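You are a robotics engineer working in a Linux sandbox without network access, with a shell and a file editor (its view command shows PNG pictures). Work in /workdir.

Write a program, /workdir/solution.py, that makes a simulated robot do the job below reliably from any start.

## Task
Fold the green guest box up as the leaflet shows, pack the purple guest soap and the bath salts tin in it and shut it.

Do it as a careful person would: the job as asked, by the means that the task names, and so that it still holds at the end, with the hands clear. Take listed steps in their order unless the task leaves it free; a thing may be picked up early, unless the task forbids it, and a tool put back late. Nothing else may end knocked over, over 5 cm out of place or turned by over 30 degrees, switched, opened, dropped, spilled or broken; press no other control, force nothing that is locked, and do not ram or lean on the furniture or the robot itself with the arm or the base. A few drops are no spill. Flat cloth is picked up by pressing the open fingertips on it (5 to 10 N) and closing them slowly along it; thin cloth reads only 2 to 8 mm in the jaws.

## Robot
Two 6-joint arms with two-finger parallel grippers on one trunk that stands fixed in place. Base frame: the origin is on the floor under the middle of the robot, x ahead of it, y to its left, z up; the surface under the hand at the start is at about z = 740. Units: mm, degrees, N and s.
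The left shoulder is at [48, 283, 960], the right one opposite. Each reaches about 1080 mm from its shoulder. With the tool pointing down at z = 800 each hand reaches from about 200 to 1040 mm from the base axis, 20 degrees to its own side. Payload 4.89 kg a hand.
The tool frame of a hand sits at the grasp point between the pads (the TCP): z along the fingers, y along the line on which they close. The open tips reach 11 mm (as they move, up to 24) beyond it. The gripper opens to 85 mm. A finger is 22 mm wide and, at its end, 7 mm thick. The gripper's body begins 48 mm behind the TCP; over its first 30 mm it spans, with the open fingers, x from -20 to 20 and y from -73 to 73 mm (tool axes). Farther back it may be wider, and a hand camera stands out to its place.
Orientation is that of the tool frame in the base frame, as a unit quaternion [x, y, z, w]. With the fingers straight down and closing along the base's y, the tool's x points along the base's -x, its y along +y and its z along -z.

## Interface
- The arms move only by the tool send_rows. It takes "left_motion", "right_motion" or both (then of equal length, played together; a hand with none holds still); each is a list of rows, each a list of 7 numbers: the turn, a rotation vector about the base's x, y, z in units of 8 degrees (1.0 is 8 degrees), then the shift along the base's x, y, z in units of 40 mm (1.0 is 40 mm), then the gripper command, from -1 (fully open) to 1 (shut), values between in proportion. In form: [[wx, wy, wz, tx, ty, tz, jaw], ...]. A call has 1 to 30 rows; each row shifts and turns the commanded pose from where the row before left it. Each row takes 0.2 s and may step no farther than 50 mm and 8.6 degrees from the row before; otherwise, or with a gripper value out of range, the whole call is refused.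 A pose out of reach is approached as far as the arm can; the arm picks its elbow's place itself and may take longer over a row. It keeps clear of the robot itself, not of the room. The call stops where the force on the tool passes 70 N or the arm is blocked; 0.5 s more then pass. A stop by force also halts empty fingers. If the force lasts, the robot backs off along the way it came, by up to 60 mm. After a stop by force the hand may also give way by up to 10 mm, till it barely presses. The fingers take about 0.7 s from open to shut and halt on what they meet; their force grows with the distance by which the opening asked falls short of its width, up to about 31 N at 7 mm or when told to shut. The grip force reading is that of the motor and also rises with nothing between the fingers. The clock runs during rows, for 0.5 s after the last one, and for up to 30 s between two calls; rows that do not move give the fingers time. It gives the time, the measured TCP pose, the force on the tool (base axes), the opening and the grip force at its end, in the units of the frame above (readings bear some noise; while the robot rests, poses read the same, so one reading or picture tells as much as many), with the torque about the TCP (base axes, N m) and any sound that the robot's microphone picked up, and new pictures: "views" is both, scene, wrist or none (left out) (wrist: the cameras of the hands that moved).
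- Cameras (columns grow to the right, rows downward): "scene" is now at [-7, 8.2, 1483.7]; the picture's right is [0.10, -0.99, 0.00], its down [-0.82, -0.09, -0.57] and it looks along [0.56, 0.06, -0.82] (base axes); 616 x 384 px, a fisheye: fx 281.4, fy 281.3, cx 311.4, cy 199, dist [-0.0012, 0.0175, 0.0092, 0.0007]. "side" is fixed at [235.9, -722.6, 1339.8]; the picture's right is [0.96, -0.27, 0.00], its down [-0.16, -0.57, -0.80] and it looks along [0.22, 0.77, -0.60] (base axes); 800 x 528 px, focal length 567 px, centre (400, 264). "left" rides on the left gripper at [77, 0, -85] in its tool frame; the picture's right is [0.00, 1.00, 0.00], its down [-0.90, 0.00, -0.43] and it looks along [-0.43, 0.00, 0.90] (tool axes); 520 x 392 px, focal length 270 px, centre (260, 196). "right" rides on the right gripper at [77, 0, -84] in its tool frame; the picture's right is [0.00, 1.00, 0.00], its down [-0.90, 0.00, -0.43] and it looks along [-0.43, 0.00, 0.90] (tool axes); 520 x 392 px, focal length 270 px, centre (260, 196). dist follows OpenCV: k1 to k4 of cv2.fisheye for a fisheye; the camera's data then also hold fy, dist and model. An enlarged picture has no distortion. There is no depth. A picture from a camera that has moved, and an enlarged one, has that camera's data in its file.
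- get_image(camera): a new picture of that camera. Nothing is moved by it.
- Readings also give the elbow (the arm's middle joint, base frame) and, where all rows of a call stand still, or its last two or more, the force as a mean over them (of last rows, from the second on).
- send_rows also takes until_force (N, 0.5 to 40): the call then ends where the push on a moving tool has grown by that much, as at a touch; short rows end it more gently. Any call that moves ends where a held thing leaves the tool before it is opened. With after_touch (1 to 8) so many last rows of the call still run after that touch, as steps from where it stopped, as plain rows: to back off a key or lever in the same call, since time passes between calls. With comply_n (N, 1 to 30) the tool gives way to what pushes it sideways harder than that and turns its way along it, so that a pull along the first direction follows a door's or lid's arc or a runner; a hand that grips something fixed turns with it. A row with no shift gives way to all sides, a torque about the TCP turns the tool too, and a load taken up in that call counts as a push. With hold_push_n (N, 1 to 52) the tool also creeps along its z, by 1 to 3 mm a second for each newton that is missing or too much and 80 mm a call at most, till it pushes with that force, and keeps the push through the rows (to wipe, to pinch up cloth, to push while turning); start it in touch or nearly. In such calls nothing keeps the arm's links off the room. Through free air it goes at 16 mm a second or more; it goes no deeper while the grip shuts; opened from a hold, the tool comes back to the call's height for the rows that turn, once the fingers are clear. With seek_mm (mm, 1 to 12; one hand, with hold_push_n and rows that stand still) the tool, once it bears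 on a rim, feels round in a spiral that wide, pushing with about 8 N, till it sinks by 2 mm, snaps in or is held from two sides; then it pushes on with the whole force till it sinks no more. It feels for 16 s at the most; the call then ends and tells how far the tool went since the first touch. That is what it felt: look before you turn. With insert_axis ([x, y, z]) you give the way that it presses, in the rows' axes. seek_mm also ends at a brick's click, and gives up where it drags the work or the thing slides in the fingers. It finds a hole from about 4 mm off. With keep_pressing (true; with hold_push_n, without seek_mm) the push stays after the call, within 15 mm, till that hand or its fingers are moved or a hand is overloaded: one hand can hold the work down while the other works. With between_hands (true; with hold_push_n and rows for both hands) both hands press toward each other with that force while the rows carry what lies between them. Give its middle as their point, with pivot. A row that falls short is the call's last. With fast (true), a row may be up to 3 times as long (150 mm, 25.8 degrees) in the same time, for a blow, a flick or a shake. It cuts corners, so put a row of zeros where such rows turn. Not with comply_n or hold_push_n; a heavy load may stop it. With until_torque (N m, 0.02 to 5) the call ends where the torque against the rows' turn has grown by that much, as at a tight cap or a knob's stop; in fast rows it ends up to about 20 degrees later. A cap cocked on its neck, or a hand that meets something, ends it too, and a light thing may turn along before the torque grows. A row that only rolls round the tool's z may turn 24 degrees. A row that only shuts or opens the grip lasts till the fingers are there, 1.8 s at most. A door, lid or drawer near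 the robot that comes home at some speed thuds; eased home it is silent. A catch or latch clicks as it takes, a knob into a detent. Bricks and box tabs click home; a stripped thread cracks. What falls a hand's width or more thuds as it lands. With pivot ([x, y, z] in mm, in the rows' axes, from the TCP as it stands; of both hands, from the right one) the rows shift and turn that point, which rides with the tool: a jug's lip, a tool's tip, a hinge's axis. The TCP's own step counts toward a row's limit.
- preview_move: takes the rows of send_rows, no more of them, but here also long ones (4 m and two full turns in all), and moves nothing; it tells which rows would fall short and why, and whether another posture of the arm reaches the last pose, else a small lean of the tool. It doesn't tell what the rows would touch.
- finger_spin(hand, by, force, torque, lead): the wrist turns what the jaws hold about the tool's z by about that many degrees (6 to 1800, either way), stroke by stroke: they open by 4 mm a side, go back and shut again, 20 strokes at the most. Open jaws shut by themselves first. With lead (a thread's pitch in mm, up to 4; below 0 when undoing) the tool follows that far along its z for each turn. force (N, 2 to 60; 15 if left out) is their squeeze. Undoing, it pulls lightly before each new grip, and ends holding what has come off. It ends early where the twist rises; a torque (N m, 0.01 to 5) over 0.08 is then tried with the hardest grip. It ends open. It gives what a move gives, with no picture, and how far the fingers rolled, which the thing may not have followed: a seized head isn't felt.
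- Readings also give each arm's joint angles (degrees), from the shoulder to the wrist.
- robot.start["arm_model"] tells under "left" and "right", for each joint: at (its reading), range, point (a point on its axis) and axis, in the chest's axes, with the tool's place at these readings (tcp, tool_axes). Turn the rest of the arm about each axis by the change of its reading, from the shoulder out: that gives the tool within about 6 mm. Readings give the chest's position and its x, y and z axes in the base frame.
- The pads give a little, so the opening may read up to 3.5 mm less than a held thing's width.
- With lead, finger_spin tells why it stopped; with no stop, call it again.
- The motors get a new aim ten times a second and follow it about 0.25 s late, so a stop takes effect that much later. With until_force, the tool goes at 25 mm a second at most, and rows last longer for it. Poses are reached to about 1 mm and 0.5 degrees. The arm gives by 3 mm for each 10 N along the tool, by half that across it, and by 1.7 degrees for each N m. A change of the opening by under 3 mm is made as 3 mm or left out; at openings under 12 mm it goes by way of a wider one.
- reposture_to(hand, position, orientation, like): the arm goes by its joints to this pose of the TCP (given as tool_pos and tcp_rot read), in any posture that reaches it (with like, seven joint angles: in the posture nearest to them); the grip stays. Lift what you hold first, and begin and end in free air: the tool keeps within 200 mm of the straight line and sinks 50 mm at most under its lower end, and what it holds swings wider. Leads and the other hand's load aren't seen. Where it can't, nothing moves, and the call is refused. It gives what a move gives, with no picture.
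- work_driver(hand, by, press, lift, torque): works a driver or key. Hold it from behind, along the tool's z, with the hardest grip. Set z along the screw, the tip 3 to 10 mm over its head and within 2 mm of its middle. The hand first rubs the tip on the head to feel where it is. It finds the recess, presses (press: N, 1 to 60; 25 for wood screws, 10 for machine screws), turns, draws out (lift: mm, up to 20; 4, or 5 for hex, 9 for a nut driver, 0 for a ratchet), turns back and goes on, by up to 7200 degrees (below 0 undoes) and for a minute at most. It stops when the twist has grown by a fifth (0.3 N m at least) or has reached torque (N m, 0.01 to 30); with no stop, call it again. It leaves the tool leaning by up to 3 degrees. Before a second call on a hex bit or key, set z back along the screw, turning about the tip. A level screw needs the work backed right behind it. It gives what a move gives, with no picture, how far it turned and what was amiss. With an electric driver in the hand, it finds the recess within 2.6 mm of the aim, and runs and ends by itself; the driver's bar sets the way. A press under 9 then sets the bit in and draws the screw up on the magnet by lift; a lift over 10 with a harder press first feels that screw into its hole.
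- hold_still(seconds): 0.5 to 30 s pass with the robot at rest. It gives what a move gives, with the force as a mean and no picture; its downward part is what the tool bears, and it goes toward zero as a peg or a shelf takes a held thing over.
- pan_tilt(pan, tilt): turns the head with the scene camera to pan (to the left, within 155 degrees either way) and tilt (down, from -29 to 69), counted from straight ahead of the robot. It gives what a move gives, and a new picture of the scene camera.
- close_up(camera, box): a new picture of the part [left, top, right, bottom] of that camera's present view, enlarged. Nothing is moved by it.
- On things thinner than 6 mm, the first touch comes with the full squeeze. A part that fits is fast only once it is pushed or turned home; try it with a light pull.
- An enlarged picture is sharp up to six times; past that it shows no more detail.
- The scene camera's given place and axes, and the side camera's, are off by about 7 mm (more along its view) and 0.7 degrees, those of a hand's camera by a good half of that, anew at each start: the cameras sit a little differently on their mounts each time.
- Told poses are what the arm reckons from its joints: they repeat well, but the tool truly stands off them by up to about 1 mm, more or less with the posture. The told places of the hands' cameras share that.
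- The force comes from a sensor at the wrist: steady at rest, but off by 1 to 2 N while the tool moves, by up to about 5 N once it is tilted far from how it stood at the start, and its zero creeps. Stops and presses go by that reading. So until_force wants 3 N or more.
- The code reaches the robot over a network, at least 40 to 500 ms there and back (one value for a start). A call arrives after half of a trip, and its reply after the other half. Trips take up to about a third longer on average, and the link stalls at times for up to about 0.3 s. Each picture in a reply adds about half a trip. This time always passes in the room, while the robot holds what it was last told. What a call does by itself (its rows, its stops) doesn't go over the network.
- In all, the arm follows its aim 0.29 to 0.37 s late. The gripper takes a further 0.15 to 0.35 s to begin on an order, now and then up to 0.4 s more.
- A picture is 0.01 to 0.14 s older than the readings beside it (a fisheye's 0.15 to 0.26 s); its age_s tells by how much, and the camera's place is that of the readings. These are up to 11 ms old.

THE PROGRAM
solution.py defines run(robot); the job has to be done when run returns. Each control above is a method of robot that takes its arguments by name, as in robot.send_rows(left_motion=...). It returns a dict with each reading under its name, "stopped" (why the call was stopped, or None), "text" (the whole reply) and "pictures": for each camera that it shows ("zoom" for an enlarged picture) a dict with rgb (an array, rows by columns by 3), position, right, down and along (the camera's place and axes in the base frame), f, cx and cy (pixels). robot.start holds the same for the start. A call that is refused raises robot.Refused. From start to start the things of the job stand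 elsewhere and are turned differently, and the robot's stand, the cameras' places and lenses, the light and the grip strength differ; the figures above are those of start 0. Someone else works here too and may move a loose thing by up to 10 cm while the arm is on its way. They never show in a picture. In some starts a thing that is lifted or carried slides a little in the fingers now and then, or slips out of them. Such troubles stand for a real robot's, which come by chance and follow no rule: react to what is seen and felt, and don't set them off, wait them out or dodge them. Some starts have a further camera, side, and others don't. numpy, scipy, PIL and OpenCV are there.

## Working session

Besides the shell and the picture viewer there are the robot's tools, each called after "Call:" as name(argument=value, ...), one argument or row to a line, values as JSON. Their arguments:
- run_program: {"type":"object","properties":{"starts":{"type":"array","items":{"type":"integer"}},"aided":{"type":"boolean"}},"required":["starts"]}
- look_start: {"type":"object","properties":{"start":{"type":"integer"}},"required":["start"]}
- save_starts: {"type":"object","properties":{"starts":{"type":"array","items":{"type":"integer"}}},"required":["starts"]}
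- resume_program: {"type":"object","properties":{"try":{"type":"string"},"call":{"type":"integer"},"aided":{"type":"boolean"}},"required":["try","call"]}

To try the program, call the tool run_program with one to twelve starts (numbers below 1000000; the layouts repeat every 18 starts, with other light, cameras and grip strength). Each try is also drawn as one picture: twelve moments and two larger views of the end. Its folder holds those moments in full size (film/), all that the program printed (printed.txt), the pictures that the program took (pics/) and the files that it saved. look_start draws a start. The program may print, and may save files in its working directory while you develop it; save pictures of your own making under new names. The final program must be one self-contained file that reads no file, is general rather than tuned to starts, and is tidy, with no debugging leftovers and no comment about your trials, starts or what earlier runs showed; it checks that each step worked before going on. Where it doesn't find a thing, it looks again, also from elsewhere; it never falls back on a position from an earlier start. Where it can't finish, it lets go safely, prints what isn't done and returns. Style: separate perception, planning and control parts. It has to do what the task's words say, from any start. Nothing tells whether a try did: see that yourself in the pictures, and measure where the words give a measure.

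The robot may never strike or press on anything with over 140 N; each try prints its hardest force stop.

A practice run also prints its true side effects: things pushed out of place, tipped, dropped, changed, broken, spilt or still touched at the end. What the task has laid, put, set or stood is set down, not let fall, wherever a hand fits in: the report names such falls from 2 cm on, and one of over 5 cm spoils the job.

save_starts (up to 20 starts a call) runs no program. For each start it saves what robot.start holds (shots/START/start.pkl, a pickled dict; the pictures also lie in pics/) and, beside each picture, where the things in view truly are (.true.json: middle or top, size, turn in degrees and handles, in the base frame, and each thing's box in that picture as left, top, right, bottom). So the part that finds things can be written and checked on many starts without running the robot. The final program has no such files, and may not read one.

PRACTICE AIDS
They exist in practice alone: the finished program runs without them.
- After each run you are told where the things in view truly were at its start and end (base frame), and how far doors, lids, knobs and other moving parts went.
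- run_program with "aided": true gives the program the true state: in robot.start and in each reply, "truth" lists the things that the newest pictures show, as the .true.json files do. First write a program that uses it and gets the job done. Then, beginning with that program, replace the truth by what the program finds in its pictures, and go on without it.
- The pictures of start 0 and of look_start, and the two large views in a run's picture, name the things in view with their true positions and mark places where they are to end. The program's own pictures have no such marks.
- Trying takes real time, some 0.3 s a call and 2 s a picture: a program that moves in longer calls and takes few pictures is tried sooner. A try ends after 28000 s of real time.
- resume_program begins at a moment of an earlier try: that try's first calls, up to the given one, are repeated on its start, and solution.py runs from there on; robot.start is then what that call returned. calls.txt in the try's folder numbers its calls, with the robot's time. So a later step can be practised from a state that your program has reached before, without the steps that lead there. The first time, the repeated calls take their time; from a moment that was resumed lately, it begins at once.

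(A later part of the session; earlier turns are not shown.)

```bash
cd /workdir; cat src/1_geometry.py src/2_box.py
```

```text
"""Folds the green guest box as its leaflet shows, packs the soap and the tin, and shuts it.

Parts: geometry, the box, perception, planning, control, the job.
Units are mm, degrees and newtons. Most poses are given in the box's own frame: the origin lies
on the table under the middle of the base, u points to the far side, v to the front wall, z up.
"""
import re
from functools import partial
from typing import NamedTuple

import cv2
import numpy as np
from scipy import ndimage, optimize
from scipy.spatial.transform import Rotation

# ======================================================================================
# Geometry
# ======================================================================================

U, V, Z = np.eye(3)
TABLE = 740.0
HANDS = ('left', 'right')


class Trouble(Exception):
    """A step did not work."""


def vec(*values):
    return np.array(values, float)


def unit(v):
    return v / np.linalg.norm(v, axis=-1, keepdims=True)


def sind(angle):
    return np.sin(np.radians(angle))


def cosd(angle):
    return np.cos(np.radians(angle))


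def turn(axis, angle):
    return Rotation.from_rotvec(np.radians(angle) * axis)


def finger_reach(opening):
    """How far the fingertips stand beyond the TCP; they swing on an arc as they close."""
    return np.sqrt(59.4 ** 2 - (opening / 2 - 5.33) ** 2) - 35.3


class Pose(NamedTuple):
    """Place and orientation of a TCP, and the opening of the jaws."""
    p: np.ndarray
    R: Rotation
    w: float

    @property
    def tips(self):
        return self.p + self.R.apply(Z) * finger_reach(self.w)

    def moved(self, shift):
        return self._replace(p=self.p + shift)

    def backed(self, distance):
        return self.moved(-distance * self.R.apply(Z))

    def opened(self, opening):
        return self._replace(w=opening)

    def at_height(self, z):
        return self.moved((z - self.tips[2]) * Z)


class Frame:
    """A place on the table: x, y and turn in the robot's base frame."""

    def __init__(self, x, y, yaw):
        self.place = vec(x, y, yaw)
        self.origin = vec(x, y, TABLE)
        self.rot = turn(Z, yaw)

    def to_base(self, points):
        return self.origin + np.asarray(points) @ self.rot.as_matrix().T

    def from_base(self, points):
        return (np.asarray(points) - self.origin) @ self.rot.as_matrix()

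    def pose_to_base(self, pose):
        return Pose(self.to_base(pose.p), self.rot * pose.R, pose.w)

    def pose_from_base(self, pose):
        return Pose(self.from_base(pose.p), self.rot.inv() * pose.R, pose.w)


ON_TABLE = Frame(0, 0, 0)


class Obstacle(NamedTuple):
    """A rectangle on the table that the box and the hands keep off."""
    frame: Frame
    half: np.ndarray
    height: float
    recedes: float

    def gap(self, points):
        local = self.frame.from_base(points)
        over = np.abs(local[..., :2]) - self.half
        gap = np.linalg.norm(np.maximum(over, 0), axis=-1) + np.minimum(over.max(-1), 0)
        return np.where(local[..., 2] > self.height, np.inf, gap + self.recedes * local[..., 2])


# ======================================================================================
# The box
# ======================================================================================

CARD = 1.5
WALL = 54.1
LID = 116.9


class Panel(NamedTuple):
    """A piece of the flat blank: what it hangs on, its crease, and its outline."""
    parent: str
    hinge: np.ndarray
    out: np.ndarray
    outline: list


def mirrored(half):
    return half + [(-u, v) for u, v in reversed(half)]


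def blank_panels():
    panels = {
        'base': Panel('', vec(0, 0, 0), U, mirrored([(81, -62), (81, 62)])),
        'front wall': Panel('base', vec(0, 62, 0), V, mirrored([(81, 62), (81, 116)])),
        'wall top': Panel('front wall', vec(0, 116, 0), V, mirrored([(78, 116), (78, 120.7)])),
        'inner wall': Panel('wall top', vec(0, 120.7, 0), V, mirrored([(78, 120.7), (74, 172.3)])),
        'back wall': Panel('base', vec(0, -62, 0), -V, mirrored([(81, -62), (81, -116.1)])),
        'lid': Panel('back wall', vec(0, -116.1, 0), -V, mirrored([(78.5, -116.1), (78.5, -233)])),
        'flap': Panel('lid', vec(0, -233, 0), -V, mirrored([(74, -233), (62, -279.3)])),
    }
    side = [(81, -59.6), (135.4, -59.6), (135.4, 59.6), (81, 59.6)]
    ear = [(83.5, 59.6), (133.9, 59.6), (133.9, 98), (124, 118), (83.5, 118)]
    wing = [(77.4, -122), (87.9, -124.6), (97.4, -130.6), (106.4, -140.1), (116.4, -155.1),
            (125.7, -172.5), (125.7, -209), (77.4, -227.5)]
    for where, su in (('near', -1), ('far', 1)):
        panels[where + ' side'] = Panel('base', 81 * su * U, su * U, [(su * u, v) for u, v in side])
        panels[where + ' wing'] = Panel('lid', 77.4 * su * U, su * U, [(su * u, v) for u, v in wing])
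        for end, sv in ((' back ear', -1), (' front ear', 1)):
            panels[where + end] = Panel(where + ' side', 59.6 * sv * V, sv * V,
                                        [(su * u, sv * v) for u, v in ear])
    return panels


PANELS = blank_panels()


def lineage(name):
    """The panel and all that it hangs on, without the base."""
    return [] if name == 'base' else [name] + lineage(PANELS[name].parent)


def box_shape(angles):
    """Outlines of all panels, folded by the given angles: top faces if flat, else outer faces."""
    shape = {}
    for name, panel in PANELS.items():
        folded = [link for link in lineage(name) if angles.get(link)]
        points = np.array([(u, v, 0 if folded else CARD) for u, v in panel.outline], float)
        for link in folded:
            pivot = PANELS[link].hinge + CARD / 2 * Z
            points = pivot + turn(np.cross(PANELS[link].out, Z), angles[link]).apply(points - pivot)
        shape[name] = points
    return shape


def rim_points(outline, spacing):
    """Points along an outline, clear of its corners, and the outline's direction at each."""
    points, directions = [], []
    for a, b in zip(outline, np.roll(outline, -1, axis=0)):
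        count = int(np.linalg.norm(b - a) / spacing)
        points += [a + (b - a) * (i + .5) / count for i in range(count)]
        directions += [unit(b - a)] * count
    return np.reshape(points, (-1, 3)), np.reshape(directions, (-1, 3))


class BoxState:
    """Where the box lies, how its creases stand, and which of them are springy."""

    def __init__(self, frame):
        self.frame = frame
        self.angles = {}
        self.springy = set()

    def note(self, angles, firm=False):
        self.angles.update(angles)
        self.springy = self.springy - set(angles) if firm else self.springy | set(angles)

    def firm_panels(self):
        return [name for name in PANELS if not self.springy.intersection(lineage(name))]


class Item(NamedTuple):
    """A thing to pack: its length, the width across which it is gripped, and its height."""
    name: str
    length: float
    width: float
    height: float


SOAP = Item('soap', 72, 46, 18)
TIN = Item('tin', 50, 50, 19)
```

```bash
cd /workdir; cat src/3_perception.py
```

```text
# ======================================================================================
# Perception
# ======================================================================================

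class View:
    """A picture with its camera. mount is the camera's true shift and tilt, in its own axes."""

    def __init__(self, picture, mount=None):
        self.picture = picture
        self.rgb = np.asarray(picture['rgb'], np.float32)
        self.set_mount(np.zeros(6) if mount is None else mount)
        r, g, b = cv2.split(cv2.GaussianBlur(self.rgb, (0, 0), .7))
        green = (g - r > .08 * (g + r) + 3) & (g > b)
        ground = (r - g > .02 * r) & (r - b > .14 * r) & (r > 55)
        self.kind = green.astype(np.float32) - ground

    def set_mount(self, mount):
        told = np.column_stack([self.picture[key] for key in ('right', 'down', 'along')])
        self.position = self.picture['position'] + told @ mount[:3]
        self.axes = told @ Rotation.from_rotvec(np.radians(mount[3:])).as_matrix()

    def project(self, points):
        """Array indices (column, row) of points of the base frame."""
        camera = self.picture
        x, y, z = np.moveaxis((points - self.position) @ self.axes, -1, 0)
        if camera.get('model') == 'fisheye':
            r = np.hypot(x, y) + 1e-9
            angle = np.arctan2(r, z)
            scale = angle / r * (1 + sum(k * angle ** (2 * i + 2) for i, k in enumerate(camera['dist'])))
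        else:
            scale = 1 / np.maximum(z, 5)
        return np.stack([camera['cx'] - .5 + camera['f'] * x * scale,
                         camera['cy'] - .5 + camera.get('fy', camera['f']) * y * scale], -1)

    def pixel_size(self, points):
        return np.linalg.norm(points - self.position, axis=-1) / self.picture['f']

    def from_above(self, layer, centre, radius, step, z=0):
        """A layer laid out on a level plane: rows run along x, columns along y."""
        ticks = np.arange(-radius, radius + step / 2, step)
        x, y = np.meshgrid(centre[0] + ticks, centre[1] + ticks, indexing='ij')
        points = np.stack([x, y, np.full_like(x, TABLE + z)], -1)
        return sample(layer, self.project(points)), points

    def silhouette(self, frame, angles):
        return fill(self.kind.shape, [self.project(frame.to_base(p)) for p in box_shape(angles).values()])


def sample(layer, pixels):
    pixels = np.asarray(pixels, np.float32)
    return cv2.remap(layer, pixels[..., 0], pixels[..., 1], cv2.INTER_LINEAR)


def fill(size, polygons):
    mask = np.zeros(size, np.float32)
    for polygon in polygons:
        cv2.fillPoly(mask, [np.round(np.clip(polygon, -2e4, 2e4) * 16).astype(np.int32)], 1, shift=4)
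    return mask


def largest_blob(mask):
    labels, count = ndimage.label(mask)
    return labels == 1 + np.argmax(np.bincount(labels.ravel())[1:]) if count else mask.astype(bool)


def rough_frame(view, box, radius, turns, step=4):
    """Slides and turns the box's shadow over the picture; None if it fits nowhere."""
    half = 320
    kind, points = view.from_above(view.kind, box.frame.origin, radius + half, step)
    size = (2 * half // step + 1,) * 2
    best, place = .45, None
    for yaw in box.frame.place[2] + np.asarray(turns):
        frame = Frame(*box.frame.place[:2], yaw)
        rays = [frame.to_base(p) - view.position for p in box_shape(box.angles).values()]
        cast = [view.position + r * (TABLE - view.position[2]) / r[:, 2:] for r in rays]
        mask = fill(size, [(c - frame.origin + half)[:, 1::-1] / step for c in cast])
        scores = cv2.matchTemplate(kind, 2 * mask - cv2.dilate(mask, np.ones((13, 13))), cv2.TM_CCORR)
        row, column = np.unravel_index(scores.argmax(), scores.shape)
        if scores.max() / mask.sum() > best:
            best = scores.max() / mask.sum()
            place = (*points[row + half // step, column + half // step, :2], yaw)
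    return place and Frame(*place)


class EdgeMatches:
    """Points on the firm panels' rims, each with the green-to-table edge found within reach."""

    def __init__(self, view, box, frame, reach):
        shape = box_shape(box.angles)
        points, directions = map(np.vstack, zip(*[rim_points(shape[name], 5) for name in box.firm_panels()]))
        pixels = view.project(frame.to_base(points))
        normals = unit(view.project(frame.to_base(points + directions)) - pixels) @ [[0, 1], [-1, 0]]
        covered = sample(view.silhouette(frame, box.angles),
                         pixels[:, None] + vec(-5, -3, 3, 5)[:, None] * normals[:, None]) @ vec(1, 1, -1, -1)
        normals = normals * np.sign(covered)[:, None]
        sizes = view.pixel_size(frame.to_base(points))

        span = np.arange(-24, 24.1, .5)
        lines = pixels[:, None] + span[:, None] * normals[:, None]
        kind = sample(view.kind, lines)
        greenness = sample(view.rgb[..., 1] - view.rgb[..., 0], lines)
        fall = -ndimage.gaussian_filter1d(greenness, 1.6, axis=1, order=1)
        near = np.abs(span) <= np.minimum(reach / sizes, 19)[:, None] + 1
        crossing = (np.roll(kind, 6, axis=1) > .6) & (np.roll(kind, -7, axis=1) < -.6)
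        peaks = near & crossing & (fall >= np.roll(fall, 1, axis=1)) & (fall > np.roll(fall, -1, axis=1))
        index = np.where(peaks, np.abs(span), 99).argmin(1).clip(1, len(span) - 2)
        before, peak, after = (fall[np.arange(len(index)), index + k] for k in (-1, 0, 1))
        offsets = span[index] + .25 * (before - after) / np.minimum(before - 2 * peak + after, -1e-6)

        on_rim = np.abs(covered) > 1.7
        keep = on_rim & peaks.any(1)
        self.view = view
        self.in_sight = np.count_nonzero(on_rim & (kind[:, 42] != 0) & (kind[:, 55] != 0))
        self.points, self.normals, self.sizes = points[keep], normals[keep], sizes[keep]
        self.found = (pixels + offsets[:, None] * normals)[keep]

    def misses(self, frame):
        return ((self.view.project(frame.to_base(self.points)) - self.found) * self.normals).sum(1) * self.sizes


def fit_frame(views, box, start, mount=None):
    """Fits the box's place to its edges in the views, and with a mount given, that too.

    Returns the frame and the mount, or None where the edges do not settle the place.
    """
    first = np.r_[start.place, [] if mount is None else mount]
    leeway = vec(12, 12, 5, 3, 3, 3, .4, .4, .4)[:len(first)]
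    centre = np.r_[start.place, np.zeros(6)][:len(first)]

    def residuals(values):
        if mount is not None:
            for view in views:
                view.set_mount(values[3:])
        frame = Frame(*values[:3])
        return np.concatenate([m.misses(frame) for m in matches] + [(values - centre) / leeway])

    values = first
    for reach in (14, 8, 4, 2.5):
        matches = [EdgeMatches(view, box, Frame(*values[:3]), reach) for view in views]
        result = optimize.least_squares(residuals, values, loss='cauchy', f_scale=reach / 3, x_scale=leeway)
        values = result.x
    residuals(values)
    frame = Frame(*values[:3])
    for match in matches:
        if np.count_nonzero(np.abs(match.misses(frame)) < 1.5) < max(18, .55 * match.in_sight):
            return None
    slopes = result.jac[:, :3] / vec(1, 1, np.radians(100))
    if np.linalg.eigvalsh(slopes.T @ slopes)[0] < 1.5:
        return None
    return frame, values[3:]


def locate_box(view, box):
    """The box's frame from one picture of a hand's camera, or None."""
    fitted = fit_frame([view], box, box.frame)
    if not fitted:
        rough = rough_frame(view, box, 132, range(-32, 33, 4))
        fitted = rough and fit_frame([view], box, rough)
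    return fitted and fitted[0]


def crease_range(view, box, name, candidates=range(0, 121, 3)):
    """The lowest and the highest angle of a crease that agree with the box's silhouette."""
    candidates = np.array(candidates)
    scores = vec(*[(view.silhouette(box.frame, {**box.angles, name: a}) * view.kind).sum() for a in candidates])
    pixel = view.pixel_size(box.frame.to_base(box_shape(box.angles)[name].mean(0)))
    good = candidates[scores > scores.max() - 130 / pixel ** 2]
    return good.min(), good.max()


def find_tray(view):
    rgb, points = view.from_above(view.rgb, (450, 100), 440, 4, 6)
    r, g, b = cv2.split(rgb)
    red = (r > 1.55 * g) & (r > 50) & (g < 1.45 * b + 10) & (points[..., 0] > 170) & (points[..., 0] < 720)
    blob = largest_blob(ndimage.binary_opening(red, np.ones((2, 2))))
    if blob.sum() < 300:
        return None
    (x, y), size, yaw = cv2.minAreaRect(points[blob][:, :2].astype(np.float32))
    return Obstacle(Frame(x, y, yaw), vec(*size) / 2 + 2, 30, 0)


def find_leaflet(view, blank):
    """Finds the leaflet's foot as the long line beyond the blank where wood turns to white."""
    step = 4
    rgb, points = view.from_above(view.rgb, (600, blank.origin[1]), 440, step)
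    r, g, b = cv2.split(rgb)
    yellow = (r - b) / (r + g + b + 30)
    usable = ((r >= g - 2) & (r < 1.5 * g) & (r > 70)).astype(np.float32)
    fall = np.clip(np.roll(yellow, 2, 0) - np.roll(yellow, -2, 0), -.05, .08)
    fall *= np.roll(usable, 2, 0) * np.roll(usable, -2, 0)
    fall[(points[..., 0] < blank.origin[0] + 90) | (points[..., 0] > 800)] = 0
    middle = (len(fall) - 1) / 2
    best, foot = .012, None
    for yaw in range(-30, 31):
        warp = cv2.getRotationMatrix2D((middle, middle), -yaw, 1)
        scores = cv2.blur(cv2.warpAffine(fall, warp, fall.shape), (420 // step, 3))
        row, column = np.unravel_index(scores.argmax(), scores.shape)
        if scores.max() > best:
            column, row = cv2.invertAffineTransform(warp) @ (column, row, 1)
            best, foot = scores.max(), Frame(*points[0, 0, :2] + step * vec(row, column), yaw)
    return foot and Obstacle(Frame(*foot.to_base(93 * U)[:2], foot.place[2]), vec(97, 220), 270, .6)


def outline_fit(layer, allowed, outline, normals):
    """Where an outline is brighter inside than outside all round: its score and a mask of the spot."""
    def shifted(by):
        return cv2.warpAffine(layer, np.float32([[1, 0, -by[1]], [0, 1, -by[0]]]), layer.shape)
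    contrast = np.array([shifted(p - 2 * n) - shifted(p + 1.5 * n) for p, n in zip(outline, normals)])
    whole = np.where(allowed, np.percentile(contrast, 20, axis=0), 0)
    if whole.max() < 12:
        return 0, None
    scores = np.where(whole > .5 * whole.max(), contrast.mean(0), 0)
    return scores.max(), largest_blob(scores > .9 * scores.max())


def find_soap(view, centre, floor, radius):
    """Finds the purple band, then the pale label round it."""
    rgb, points = view.from_above(view.rgb, centre, radius + 40, 1, floor + SOAP.height)
    r, g, b = cv2.split(cv2.GaussianBlur(rgb, (0, 0), .8))
    purple = ndimage.binary_opening((b - g > .13 * b + 5) & (r - g > 6), np.ones((3, 3)))
    spots = points[purple & largest_blob(ndimage.binary_dilation(purple, iterations=19))][:, :2]
    if len(spots) < 130:
        return None
    along = np.linalg.svd(spots - spots.mean(0), full_matrices=False)[2][0]
    rgb, points = view.from_above(view.rgb, spots.mean(0), 70, 1, floor + SOAP.height)
    blue = cv2.GaussianBlur(rgb[..., 2], (0, 0), .8)
    allowed = np.linalg.norm(points[..., :2] - spots.mean(0), axis=-1) < 26
    corners = vec((1, -1, 0), (1, 1, 0), (-1, 1, 0), (-1, -1, 0)) * (SOAP.length / 2, SOAP.width / 2, 0)
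    best, place = 0, None
    for yaw in np.degrees(np.arctan2(along[1], along[0])) + np.arange(-9, 9.1, 1.5):
        outline, directions = rim_points(turn(Z, yaw).apply(corners), 8)
        score, spot = outline_fit(blue, allowed, outline, np.cross(directions, Z))
        if score > best:
            best, place = score, Frame(*points[spot].mean(0)[:2], yaw)
    return place


def find_tin(view, centre, floor, radius):
    """Finds the cream disc within its dark rim."""
    rgb, points = view.from_above(view.rgb, centre, radius + 30, 1, floor + TIN.height)
    r, g, b = cv2.split(cv2.GaussianBlur(rgb, (0, 0), .8))
    cream = ((r > g - 8) & (g > .7 * r) & (g > b + 5) & (g > 70)).astype(np.float32)
    allowed = (cv2.blur(cream, (29, 29)) > .7) & (cv2.erode(r, np.ones((45, 45))) > 0)
    allowed &= np.linalg.norm(points[..., :2] - centre[:2], axis=-1) < radius
    around = np.arange(0, 360, 15)
    normals = np.column_stack([cosd(around), sind(around)])
    score, spot = outline_fit(np.minimum(r, g), allowed, (TIN.width / 2 - 1.3) * normals, normals)
    return Frame(*points[spot].mean(0)[:2], 0) if score else None


def find_item(view, item, centre, floor, radius=170):
    """Place and turn of the soap or the tin near centre, if it lies at height floor; else None."""
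    return (find_soap if item is SOAP else find_tin)(view, centre, floor, radius)
```

```bash
cd /workdir; cat src/4_planning.py
```

```text
# ======================================================================================
# Planning: paths in the box's frame, and where on the table the box has to lie for them
# ======================================================================================

OWN_SIDE = {'left': V, 'right': -V}
SHOULDER = {'left': vec(60, 420, 960), 'right': vec(60, -420, 960)}
CLEAR = 100


def other(hand):
    return HANDS[1 - HANDS.index(hand)]


def pointing(camera, lean=0, toward=V):
    """Fingers down, the hand's camera on the side camera, the hand leaning toward a side."""
    upright = Rotation.from_matrix(np.column_stack([camera, np.cross(-Z, camera), -Z]))
    return turn(np.cross(Z, toward), lean) * upright


def tips_at(point, R, opening=0):
    return Pose(np.asarray(point, float) - R.apply(Z) * finger_reach(opening), R, opening)


def parked(hand):
    """A pose of the base frame, out of the other hand's way and of the head camera's view."""
    return tips_at((430, 340 if hand == 'left' else -540, TABLE + 250), pointing(-U))


def overviews(hand):
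    """Poses from which a hand's camera sees the whole box, from two sides."""
    side = OWN_SIDE[hand]
    return [tips_at(vec(10, -45, 200) - 50 * side, pointing(-U)),
            tips_at(vec(10, -45, 170) + 90 * side, pointing(-U)),
            tips_at(vec(0, -40, 190) + 20 * side, pointing(side))]


def dragging(hand):
    """The wide open fingers set upright on the middle of the base."""
    return tips_at((0, 0, CARD), pointing(OWN_SIDE[hand]), 76)


def pressing(hand, u, v, lean=30, opening=32):
    """The slightly open fingers set on flat card by their lower edges."""
    R = pointing(OWN_SIDE[hand], lean, OWN_SIDE[hand])
    return tips_at(vec(u, v, CARD) - 11 * R.apply(U), R, opening)


class EdgeFold:
    """Folds a flat panel by its free edge, with the narrow faces of two slightly open fingers.

    One finger lifts the edge by friction as the hand rolls; the other, still at the table, then
    gets under it. The crease springs back by about half, so the panel is folded on to `over`.
    """
    OPENING = 24
    CORNERS = vec(*[(x, y, 0) for x in (-11, 11) for y in (-17.2, 17.2)])

    def __init__(self, hand, hinge, out, length, camera, side, over, rest, dwell=1):
        self.hand, self.hinge, self.out, self.length = hand, vec(*hinge, 0), out, length
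        self.camera, self.side, self.over, self.rest, self.dwell = camera, side, over, rest, dwell

    def pose(self, x, z, roll=12, yaw=-5):
        """The fingers' nearest corner x from the crease, their lowest z over the table."""
        R = (turn(np.cross(self.side, self.out), yaw) * turn(np.cross(self.out, Z), 1)
             * pointing(self.camera, roll, self.side))
        corners = R.apply(self.CORNERS)
        point = self.hinge + (x - (corners @ self.out).min()) * self.out + (z - corners[:, 2].min()) * Z
        return tips_at(point, R, self.OPENING)

    def beside(self, gap, z):
        return self.pose(self.length + gap, z, -1, 4)

    def lowest(self, pose):
        return (pose.tips + pose.R.apply(self.CORNERS))[:, 2].min()

    def arc(self, angle, squeeze=0, overlap=12):
        along, normal = vec(cosd(angle), sind(angle)), vec(sind(angle), -cosd(angle))
        if angle < 90:
            return self.pose(self.length * along[0] + .75 * normal[0] - squeeze,
                             max(1, self.length * along[1] + .75 - overlap))
        return self.pose(*(vec(0, .75) + (self.length - overlap) * along + .75 * normal))

    def handover(self, skim):
        steps = [(1.8, skim, 1, 4), (1.9, .6, 4, 4), (2, .8, 8, 4), (2.2, 1, 12, 4), (2.6, 1, 12, 0), (3.2, 1, 12, -5)]
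        return ([self.pose(self.length - x, *rest) for x, *rest in steps]
                + [self.arc(angle, 3, 6.5) for angle in (11, 16, 21, 27, 33)])

    def overfold(self):
        angles = np.linspace(72, self.over, int(np.ceil((self.over - 72) / 15)) + 1)
        return ([self.arc(42, 2.5, 7), self.arc(52, 1.5, 9), self.arc(62, .5, 11)]
                + [self.arc(angle) for angle in angles] + [self.arc(self.over)] * self.dwell)

    def retreat(self):
        back = self.rest - 8
        path = [self.arc(angle) for angle in np.arange(self.over - 20, back, -20)] + [self.arc(back)]
        away = path[-1].moved(8 * self.out)
        return path + [away, away.moved(20 * Z), self.beside(6, CLEAR)]

    def key_poses(self):
        return [self.beside(6, 0), self.pose(self.length, 1), self.arc(33), self.arc(64)]


FOLDS = {
    'near side': EdgeFold('right', (-81, 26), -U, 54.4, -U, V, over=146, rest=74, dwell=5),
    'far side': EdgeFold('right', (81, -30), U, 54.4, -U, -V, over=146, rest=74, dwell=5),
    'inner wall': EdgeFold('left', (0, 120.7), V, 51.6, V, -U, over=72, rest=32),
    # The wings have to rest past upright, or they land on the sides' top edges.
    'near wing': EdgeFold('right', (-77.4, -190), -U, 48.3, -U, V, over=180, rest=96, dwell=12),
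    'far wing': EdgeFold('right', (77.4, -190), U, 48.3, -U, -V, over=180, rest=96, dwell=12),
    # The flap is left springy: it presses on the front wall, and that keeps the lid shut.
    'flap': EdgeFold('right', (0, -233), -V, 46.3, -V, U, over=100, rest=51, dwell=5),
}
EARS = {'near back ear': (-1, -1), 'far back ear': (1, -1), 'near front ear': (-1, 1), 'far front ear': (1, 1)}


def ear_path(name):
    """One finger backs the side from within while the other sweeps the ear round and closes on it."""
    su, sv = EARS[name]
    inward, ahead, hinge = -su * U, sv * V, vec(81 * su, 59.6 * sv, 23)

    def at(angle):
        along = inward * sind(angle) + ahead * cosd(angle)
        normal = ahead * sind(angle) - inward * cosd(angle)
        contact = 40 * along + .75 * normal + 11 * ahead - 12 * inward * np.clip((105 - angle) / 30, 0, 1)
        opening = contact @ inward + np.interp(angle, [105, 135], [30, .75])
        opening = max(16, opening) if angle < 150 else opening
        return tips_at(hinge + contact - inward * opening / 2, pointing(ahead), opening)

    sweep = [at(angle) for angle in (*range(0, 136, 15), 148, *[158] * 7, 135, 105, 105)]
    return [sweep[0].moved(-20 * inward)] + sweep + [sweep[-1].moved(20 * Z), sweep[-1].at_height(CLEAR)]


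def rolling(wall, inner, depth, lean=0, opening=0, slack=0):
    """One finger on the inner wall's outer face, depth from its crease; opening None backs the wall."""
    def along(angle):
        return cosd(angle) * V + sind(angle) * Z

    def normal(angle):
        return sind(angle) * V - cosd(angle) * Z

    foot = vec(0, 62, .75)
    crease = foot + 54 * along(wall) + 4.7 * along(wall + np.interp(inner, [0, 50, 140, 180], [0, 12, 14, 45]))
    angle = wall + inner
    across, up = cosd(lean) * V - sind(lean) * Z, sind(lean) * V + cosd(lean) * Z
    if angle < 90:
        edge = crease + 51.6 * along(angle) + .75 * normal(angle)
        tip = edge + 12 * across - min(20 if angle < 60 else 15, edge[2] - 2.5) * up
    else:
        bulges = [-y * across + s * up for y, s in ((0, 0), (5.2, 0), (12, 6))]
        tip = crease + depth * along(angle) + .75 * normal(angle) - min(bulges, key=lambda q: q @ normal(angle))
    if opening is None:
        opening = max(0, (.75 + slack - (tip - foot) @ normal(wall)) / (across @ normal(wall)))
    return tips_at(tip + across * opening / 2, pointing(-U, lean), opening)


def front_raise():
    """Gets behind the inner wall and raises the front wall most of the way, which breaks its crease."""
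    return [tips_at((0, 186, 20), pointing(-U)), tips_at((0, 184, 3), pointing(-U))] + [
        rolling(*step) for step in ((0, 24, 42), (4, 34, 42), (10, 43, 42), (17, 48, 42), (25, 52, 42),
                                    (35, 52, 40), (45, 52, 38), (54, 54, 38), (63, 56, 38))]


def front_roll():
    """From beside the sprung-back wall: raises it against the ears and rolls the inner wall over them."""
    return front_raise()[3:-2] + [rolling(*step) for step in (
        (53, 60, 38, 0, 12), (61, 63, 38, 2, 22), (69, 66, 38, 6, 32), (77, 68, 37, 10, 40),
        (84, 72, 36, 16, None, 10), (87, 82, 36, 21, None, 4), (89, 94, 36, 24, None, 2),
        (89, 106, 36, 24, None, 1), (90, 118, 36, 21, None), (90, 132, 36, 16, None),
        (90, 146, 36, 11, None), (90, 158, 36, 6, None), (90, 168, 36, 2, None))]


def front_seat(tilt, palm, opening):
    """The rolled wall between the fingers, the hand tilted along it, the palm's edge at height palm."""
    point = (-36 * sind(tilt), 63.2 - np.clip(opening, 6, 8.8) / 2, palm - 72 * cosd(tilt) + 20 * sind(tilt))
    return tips_at(point, pointing(-U, tilt, U), opening)


def drawing(sides, above):
    """Two fingers on the back ears' top edges; closing them draws the sides upright."""
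    u = 81 + 46.3 * cosd(sides) - 51.5 * sind(sides)
    z = .75 + 46.3 * sind(sides) + 51.5 * cosd(sides)
    return tips_at((0, -62, z + above), pointing(-V, 8, -V), min(85, 2 * (u - 3.5)))


class LidPath:
    """Paths of the right hand that shut the lid. Angles: back wall, lid on it, flap on the lid."""
    TRACK = -50

    @staticmethod
    def along(angle):
        return vec(0, -cosd(angle), sind(angle))

    @staticmethod
    def face(angle):
        return vec(0, -sind(angle), -cosd(angle))

    def ridge(self, wall, lid):
        """The flap's crease."""
        return vec(self.TRACK, -62, .75) + WALL * self.along(wall) + LID * self.along(wall + lid)

    def rear_tip_at(self, point, lean, opening):
        return tips_at(point + opening / 2 * vec(0, cosd(lean), sind(lean)), pointing(-U, lean, -V), opening)

    def pinching(self, wall, flap, opening):
        return tips_at(self.ridge(wall, 0) + 22 * self.along(wall + flap),
                       pointing(-U, 90 - wall - flap, -V), opening)

    def pushing(self, wall, lid, behind, lean, opening=85):
        """The rear finger on the lid, behind the ridge; the flap stays between the fingers."""
        angle = wall + lid
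        return self.rear_tip_at(self.ridge(wall, lid) - behind * self.along(angle) + .75 * self.face(angle),
                                lean, opening)

    def tucking(self, wall, slope, flap, below=29, opening=57):
        """The rear finger on the lid, the front one on the flap, below the ridge."""
        angle = 180 - slope
        ridge = self.ridge(wall, angle - wall)
        front = ridge + below * self.along(angle + flap) + .75 * self.face(angle + flap)
        lean = slope - np.degrees(np.arcsin(((ridge - front) @ self.face(angle) + .75) / opening))
        return self.rear_tip_at(front - opening * vec(0, cosd(lean), sind(lean)), lean, opening)

    def swing(self, flap):
        """Holding the flap: up, to break the back wall's crease, and back to where it will rest."""
        return [self.pinching(wall, flap - wall / 4, 0) for wall in (*range(5, 90, 6), *range(82, 27, -6))]

    def straddle(self, flap):
        return ([self.pinching(28, flap - 7, opening) for opening in (40, 85, 85, 85)]
                + [self.pushing(wall, 0, behind, lean)
                   for wall, behind, lean in ((19, -30, 32), (17, -12, 42), (17, 4, 50), (18, 14, 54))])

    def upright(self):
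        return [self.pushing(*step) for step in (
            (26, 0, 14, 54), (34, 0, 15, 54), (42, 0, 17, 52), (52, 0, 20, 49), (62, 0, 23, 46),
            (72, 0, 26, 44), (82, 0, 29, 42), (88, 5, 32, 42), (91, 12, 33, 42), (91, 20, 34, 42))]

    def wings_in(self):
        return [self.pushing(91, lid, 34, lean) for lid, lean in ((28, 40), (36, 37), (43, 33))]

    def flap_in(self):
        """Pushing the flap tips the back wall a little, until the wings catch on the ears."""
        return [self.pushing(91, 43, 34, 32, opening) for opening in (74, 64)] + [self.tucking(*step) for step in (
            (90, 45, 46), (89, 44, 60), (87, 42, 74), (86, 40, 85), (85.5, 37, 95), (85.5, 33, 102),
            (85.5, 29, 105), (85.5, 25, 105, 28), (85.5, 21, 105, 26), (85.5, 17, 102, 22))]

    def down(self):
        return ([self.pushing(86, 78, 52, -2, 68), self.pushing(86, 79, 52, 0, 78)]
                + [self.pushing(wall, lid, 51, 0) for wall, lid in ((86, 80), (86, 80), (88, 82), (89, 86), (90, 89), (90, 91.5))])

    def key_poses(self):
        return [self.pinching(0, 50, 36), self.pinching(40, 40, 0), self.straddle(50)[-1], self.upright()[4]]


LID_PATH = LidPath()


class Hold(NamedTuple):
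    """Which hand keeps the box in place during a step, where, and how deep it is sent into the card."""
    hand: str
    pose: Pose
    depth: float = 10


LEFT_ON_BASE = Hold('left', pressing('left', -15, 39))
RIGHT_ON_BASE = Hold('right', pressing('right', 0, -12, opening=24))
LEFT_ON_LID = Hold('left', pressing('left', 0, -133, lean=25))
HOLDS = {
    'near side': Hold('left', pressing('left', 52, 39)), 'far side': LEFT_ON_BASE,
    'near back ear': LEFT_ON_BASE, 'far back ear': LEFT_ON_BASE,
    'near front ear': RIGHT_ON_BASE, 'far front ear': RIGHT_ON_BASE, 'inner wall': RIGHT_ON_BASE,
    'near wing': Hold('left', pressing('left', 52, -136, lean=30)), 'far wing': LEFT_ON_LID, 'flap': LEFT_ON_LID,
    'lid': Hold('left', tips_at((48, 65, 53.7), pointing(V, 30, V), 32), 8),
}
BERTHS = {SOAP: vec(-28.5, -6, CARD), TIN: vec(38, -6, CARD)}


def gripping(item, foot, yaw, spread):
    """The fingers on either side of an item that stands at foot, its length turned by yaw from u."""
    R = turn(Z, (yaw + 90) % 180 - 90) * pointing(-U)
    return tips_at(foot + (item.height - 11) * Z, R, item.width).opened(item.width + spread)


def key_poses(step):
    """The outermost poses of the hand that works in a step."""
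    if step in EARS:
        return ear_path(step)[:10:3]
    return (LID_PATH if step == 'lid' else FOLDS[step]).key_poses()


def hand_corners(pose):
    tips = [(x, y * (pose.w / 2 + 12), finger_reach(pose.w)) for x in (-11, 11) for y in (-1, 1)]
    body = [(x, y, -48) for x in (-20, 20) for y in (-66, 66)]
    return pose.p + pose.R.apply(tips + body + [(95, 0, -75)])


def elbow_room(hand, wrists, fingers):
    """How far the wrist could go in or out before the elbow is folded shut or stretched."""
    sign = 1 if hand == 'right' else -1
    arm = wrists - SHOULDER[hand]
    reach = np.maximum(np.hypot(arm[..., 0], arm[..., 1]), 135)
    heading = np.arctan2(arm[..., 1], arm[..., 0]) - sign * np.arcsin(134 / reach)
    outward = fingers[..., 0] * np.cos(heading) + fingers[..., 1] * np.sin(heading)
    link = 100 * unit(np.stack([-fingers[..., 2], outward], -1))
    span = np.hypot(np.maximum(np.sqrt(reach ** 2 - 134 ** 2) - link[..., 0], 0), arm[..., 2] - link[..., 1])
    return np.minimum(span - 135, 800 - span)


class Placer:
    """Finds places for the box where the hands reach and nothing else on the table is touched."""

    def __init__(self, obstacles, blank):
        self.obstacles = obstacles
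        self.home = blank.place
        self.near_limit = blank.to_base(np.vstack(list(box_shape({}).values())))[:, 0].min() - 4

    def rooms(self, places, angles, steps):
        """Room to spare at each place (x, y, turn): for the box alone, then up to each of the steps."""
        rotations = Rotation.from_rotvec(np.radians(places[:, 2:]) * Z).as_matrix()
        origins = np.column_stack([places[:, :2], np.full(len(places), TABLE)])[:, None]

        def turned(points):
            return np.einsum('nij,mj->nmi', rotations, np.asarray(points))

        def gaps(points):
            return [obstacle.gap(origins + turned(np.vstack(points))) for obstacle in self.obstacles]

        def from_edge(points):
            return (origins + turned(points))[..., 0] - self.near_limit

        shape = box_shape(angles)
        rooms = [[from_edge(shape['base'])] + gaps([*shape.values(), *(rim_points(o, 45)[0] for o in shape.values())])]
        for step in steps:
            hold, poses = HOLDS[step], key_poses(step)
            rooms.append(gaps([hand_corners(pose) for pose in poses]))
            for hand, its in ((hold.hand, [hold.pose]), (other(hold.hand), poses)):
                rooms[-1].append(elbow_room(hand, origins + turned([pose.backed(242).p for pose in its]),
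                                            turned([pose.R.apply(Z) for pose in its])))
            if step in FOLDS:
                rooms[-1].append(from_edge([poses[0].tips]) + 20)
        return np.minimum.accumulate([np.hstack(room).min(1) for room in rooms])

    def better_place(self, box, steps):
        """A place nearby with room for the first step and as many more as may be; None if the box may stay."""
        here = box.frame.place
        now = self.rooms(here[None], box.angles, steps[:1])[1, 0] if -18 < here[2] < 32 else -100
        if now > 5:
            return None
        grid = np.meshgrid(self.home[0] + np.arange(-60, 101, 6), self.home[1] + np.arange(-120, 161, 20),
                           np.arange(-12, 28, 3))
        places = np.stack(grid, -1).reshape(-1, 3)
        rooms = np.minimum(self.rooms(places, box.angles, steps)[1:],
                           self.rooms((places + here) / 2, box.angles, []) + 15)
        way = np.linalg.norm((places - here) * (1, 1, 2), axis=1)
        best = np.argmax(2 * np.minimum(rooms[0], 16) + np.clip(rooms, 0, 16).sum(0) / 4 - .08 * way)
        return Frame(*places[best]) if rooms[0, best] > now + 4 else None
```

```bash
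cd /workdir; cat src/5_control.py
```

```text
# ======================================================================================
# Control
# ======================================================================================

CAREFUL, BRISK, SLOW = (30, 7), (45, 8.5), (10, 2.5)


class Arms:
    """Plays paths of poses as rows, and keeps track of where each hand was last sent."""

    def __init__(self, robot):
        self.robot = robot
        self.reading = robot.start
        self.aim = {hand: self.measured(hand) for hand in HANDS}
        self.clicks = 0

    def measured(self, hand):
        reading = self.reading
        return Pose(vec(*reading[hand + '_tool_pos']), Rotation.from_quat(reading[hand + '_tcp_rot']),
                    float(np.clip(reading[hand + '_gripper_width'], 0, 85)))

    def force(self, hand):
        return vec(*self.reading[hand + '_contact_force'])

    def rows(self, paths, pace):
        """Yields, row by row, each hand's row and the pose that it leads to."""
        last = dict(self.aim)
        for poses in zip(*paths.values()):
            legs = {hand: (pose.p - last[hand].p, (pose.R * last[hand].R.inv()).as_rotvec(degrees=True))
                    for hand, pose in zip(paths, poses)}
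            count = int(np.ceil(max(max(np.linalg.norm(shift) / pace[0], np.linalg.norm(spin) / pace[1], .5)
                                    for shift, spin in legs.values()) - 1e-6))
            for _ in range(count):
                row = {}
                for (hand, (shift, spin)), pose in zip(legs.items(), poses):
                    R = Rotation.from_rotvec(spin / count, degrees=True) * last[hand].R
                    last[hand] = Pose(last[hand].p + shift / count, R, pose.w)
                    jaw = float(np.clip(1 - pose.w / 42.5, -1, 1))
                    row[hand] = ((spin / count / 8).tolist() + (shift / count / 40).tolist() + [jaw], last[hand])
                yield row

    def play(self, paths, pace=CAREFUL, carrying=False, **options):
        """Runs paths of the base frame; returns why they were stopped, or None.

        Card that springs off the fingers stops a call as a lost load does; unless the hand is
        carrying something, the path then goes on.
        """
        rows = list(self.rows(paths, pace))
        while rows:
            batch = rows[:30]
            self.reading = self.robot.send_rows(
                **{hand + '_motion': [row[hand][0] for row in batch] for hand in paths}, **options)
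            self.clicks += self.reading['text'].partition('heard:')[2].count('click')
            stopped = self.reading['stopped']
            if not stopped:
                self.aim.update({hand: batch[-1][hand][1] for hand in paths})
                rows = rows[30:]
                continue
            aims = self.aim
            self.aim = {hand: self.measured(hand).opened(aims[hand].w) for hand in HANDS}
            number = re.search(r'row (\d+)', stopped)
            done = min(int(number.group(1)), len(batch)) if number else len(batch)
            self.aim.update({hand: self.aim[hand].opened(batch[done - 1][hand][1].w) for hand in paths})
            if carrying or 'held thing left' not in stopped:
                return stopped
            rest = rows[max(min(done, len(rows) - 1), 0):]
            paths = {hand: [row[hand][1] if hand in row else aims[hand] for row in rest] for hand in HANDS}
            rows = list(self.rows(paths, pace))
        return None




class Bench:
    """Both hands and their cameras at work on the box. Poses and forces are in the box's frame."""
    GAP = 6

    def __init__(self, robot):
        self.robot = robot
        self.arms = Arms(robot)
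        self.box = BoxState(Frame(420, -80, 0))
        self.mounts = {}
        self.held = None

    def aim(self, hand):
        return self.box.frame.pose_from_base(self.arms.aim[hand])

    def measured(self, hand):
        return self.box.frame.pose_from_base(self.arms.measured(hand))

    def force(self, hand):
        return self.box.frame.rot.inv().apply(self.arms.force(hand))

    def view(self, hand):
        return View(self.robot.get_image(camera=hand)['pictures'][hand], self.mounts.get(hand))

    def play(self, hand, path, pace=CAREFUL, **options):
        return self.arms.play({hand: [self.box.frame.pose_to_base(pose) for pose in path]}, pace, **options)

    def move(self, hand, path, pace=CAREFUL, **options):
        stopped = self.play(hand, path, pace, **options)
        if stopped:
            raise Trouble(stopped)

    def way(self, hand, goal, height=CLEAR):
        """Up, across and down to the goal."""
        here = self.aim(hand)
        ends = [pose.at_height(height) for pose in (here, goal) if pose.tips[2] < height - 1]
        return ends + [goal]

    def travel(self, hand, goal, **options):
        self.move(hand, self.way(hand, goal), BRISK, **options)

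    def park(self, *hands):
        for hand in hands:
            goal = self.box.frame.pose_from_base(parked(hand))
            if np.linalg.norm(goal.p - self.aim(hand).p) > 5:
                self.travel(hand, goal)

    def press(self, hand, pose, depth, height=CLEAR):
        """Sets the fingers on the card and leans on it; the arm's give sets the force."""
        self.move(hand, self.way(hand, pose.moved(12 * Z), height), BRISK)
        free = self.force(hand)
        self.move(hand, [pose.moved(z * Z) for z in (3, -1, -depth / 2, -depth)])
        if not depth < (self.force(hand) - free)[2] < 4.5 * depth:
            raise Trouble('the hand did not come to rest on the box')

    def lift_off(self, hand, height=CLEAR):
        pose = self.aim(hand)
        pose = pose.opened(min(85, pose.w + 4))
        self.move(hand, [pose.moved(6 * Z), pose.moved(14 * Z), pose.at_height(max(height, pose.tips[2] + 28))], BRISK)

    def hold(self, hold, height=CLEAR):
        self.press(*hold, height)
        self.held = hold

    def release(self, height=CLEAR):
        if self.held:
            hand, self.held = self.held.hand, None
            self.lift_off(hand, height)

    def drag(self, hand, goal):
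        """Slides the box over the table under two fingertips, to the frame goal."""
        self.press(hand, dragging(hand), 5)
        pose = goal.pose_to_base(self.aim(hand))
        stopped = self.arms.play({hand: [pose]}, SLOW)
        if stopped:
            raise Trouble(stopped)
        self.box.frame = goal
        self.lift_off(hand)

    def feel_table(self, fold):
        """Touches the table beside the edge. Returns the shift that makes heights true there,
        the height that the fingers read at the table, and the force that they read off it."""
        hand = fold.hand
        self.move(hand, [fold.beside(self.GAP, 12), fold.beside(self.GAP, 5)], BRISK)
        error, free = fold.lowest(self.measured(hand)) - 5, self.force(hand)
        self.move(hand, [fold.beside(self.GAP, z - error) for z in (2, 0, -1.5, -2.5)])
        table = fold.lowest(self.measured(hand))
        return (table - error) * Z, table, free

    def lift_edge(self, fold, skim):
        """Leans on a flat panel's edge and gets a finger under it.

        Returns the shift from the planned path to the edge as it was felt, or None if it got away.
        """
        hand, gap = fold.hand, -2
        level, table, free = self.feel_table(fold)
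        path = [fold.beside(self.GAP, skim + .6)] + [fold.beside(x, skim) for x in (self.GAP, self.GAP / 2, 0, gap)]
        for _ in range(5):
            self.move(hand, [pose.moved(level) for pose in path])
            force = self.force(hand) - free
            push = force @ fold.out
            if push > max(6, 4.5 + .6 * force[2]):
                shift = level + (gap + 1.8) * fold.out
                self.move(hand, [pose.moved(shift) for pose in fold.handover(skim)])
                if (self.force(hand) - free) @ fold.out > 2:
                    return shift
                break
            if fold.lowest(self.measured(hand)) > table + 1.4:
                break
            gap -= np.clip((8 - push) / 2.5, .6, 2)
            path = [fold.beside(gap, skim)]
        self.move(hand, [self.aim(hand).moved(5 * Z), fold.beside(self.GAP, 20), fold.beside(self.GAP, CLEAR)])
        return None

    def draw_sides(self):
        """Draws the sides upright by the back ears, and keeps the box held down by them."""
        self.move('right', self.way('right', drawing(72, 35)) + [drawing(72, 8)], BRISK)
        free = self.force('right')
        self.move('right', [drawing(72, 2)] + [drawing(sides, -1.5) for sides in (*range(72, 91, 3), 92)]
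                  + [drawing(92, -3), drawing(92, -6), drawing(92, -6)])
        self.held = Hold('right', drawing(92, 0), 6)
        if (self.force('right') - free)[2] < 4:
            raise Trouble('the fingers missed the back ears')

    def seat_tabs(self):
        """Pinches the rolled wall, then presses its top down with the palm; True if both tabs clicked."""
        before = self.arms.clicks
        self.move('left', [front_seat(*step, 8.8) for step in ((14, 84), (28, 74), (40, 64), (48, 58), (48, 53))])
        self.move('left', [front_seat(48, 53, 4)] * 4)
        for palm in range(48, 28, -4):
            if self.arms.clicks >= before + 2 or self.force('left')[2] > 50:
                break
            self.move('left', [front_seat(48, palm, 4)] * 2)
        centred = front_seat(48, 52, 4).moved(-1.5 * V)
        self.move('left', [front_seat(48, 52, 4)] + [centred.opened(22)] * 3
                  + [centred.moved(12 * Z).opened(22), centred.at_height(CLEAR).opened(30)])
        return self.arms.clicks >= before + 2

    def pick(self, item, foot, yaw):
        """Grips an item with the left hand; False if the fingers met something else or nothing."""
        pose = gripping(item, foot, yaw, 16)
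        self.move('left', [pose.moved(20 * Z)], BRISK)
        if not self.play('left', [pose], until_force=8):
            self.move('left', [pose.opened(item.width - 4)] * 4)
            if abs(self.measured('left').w - item.width + .5) < 2.5:
                return True
        self.move('left', [self.aim('left').opened(pose.w)] * 3 + [pose.at_height(CLEAR)])
        return False

    def put(self, item):
        """Carries the gripped item over the walls and sets it down; False if it was lost on the way."""
        goal = gripping(item, BERTHS[item], 0, -4)
        lost = self.play('left', self.way('left', goal.at_height(78), 78) + [goal.moved(26 * Z)], carrying=True)
        if not lost:
            self.play('left', [goal.moved(-3 * Z)], carrying=True, until_force=5)
            lost = self.measured('left').w < item.width - 3
        pose = self.aim('left').opened(item.width + 6)
        self.move('left', [pose] * 3 + [pose.moved(20 * Z), pose.at_height(CLEAR)])
        return not lost
```

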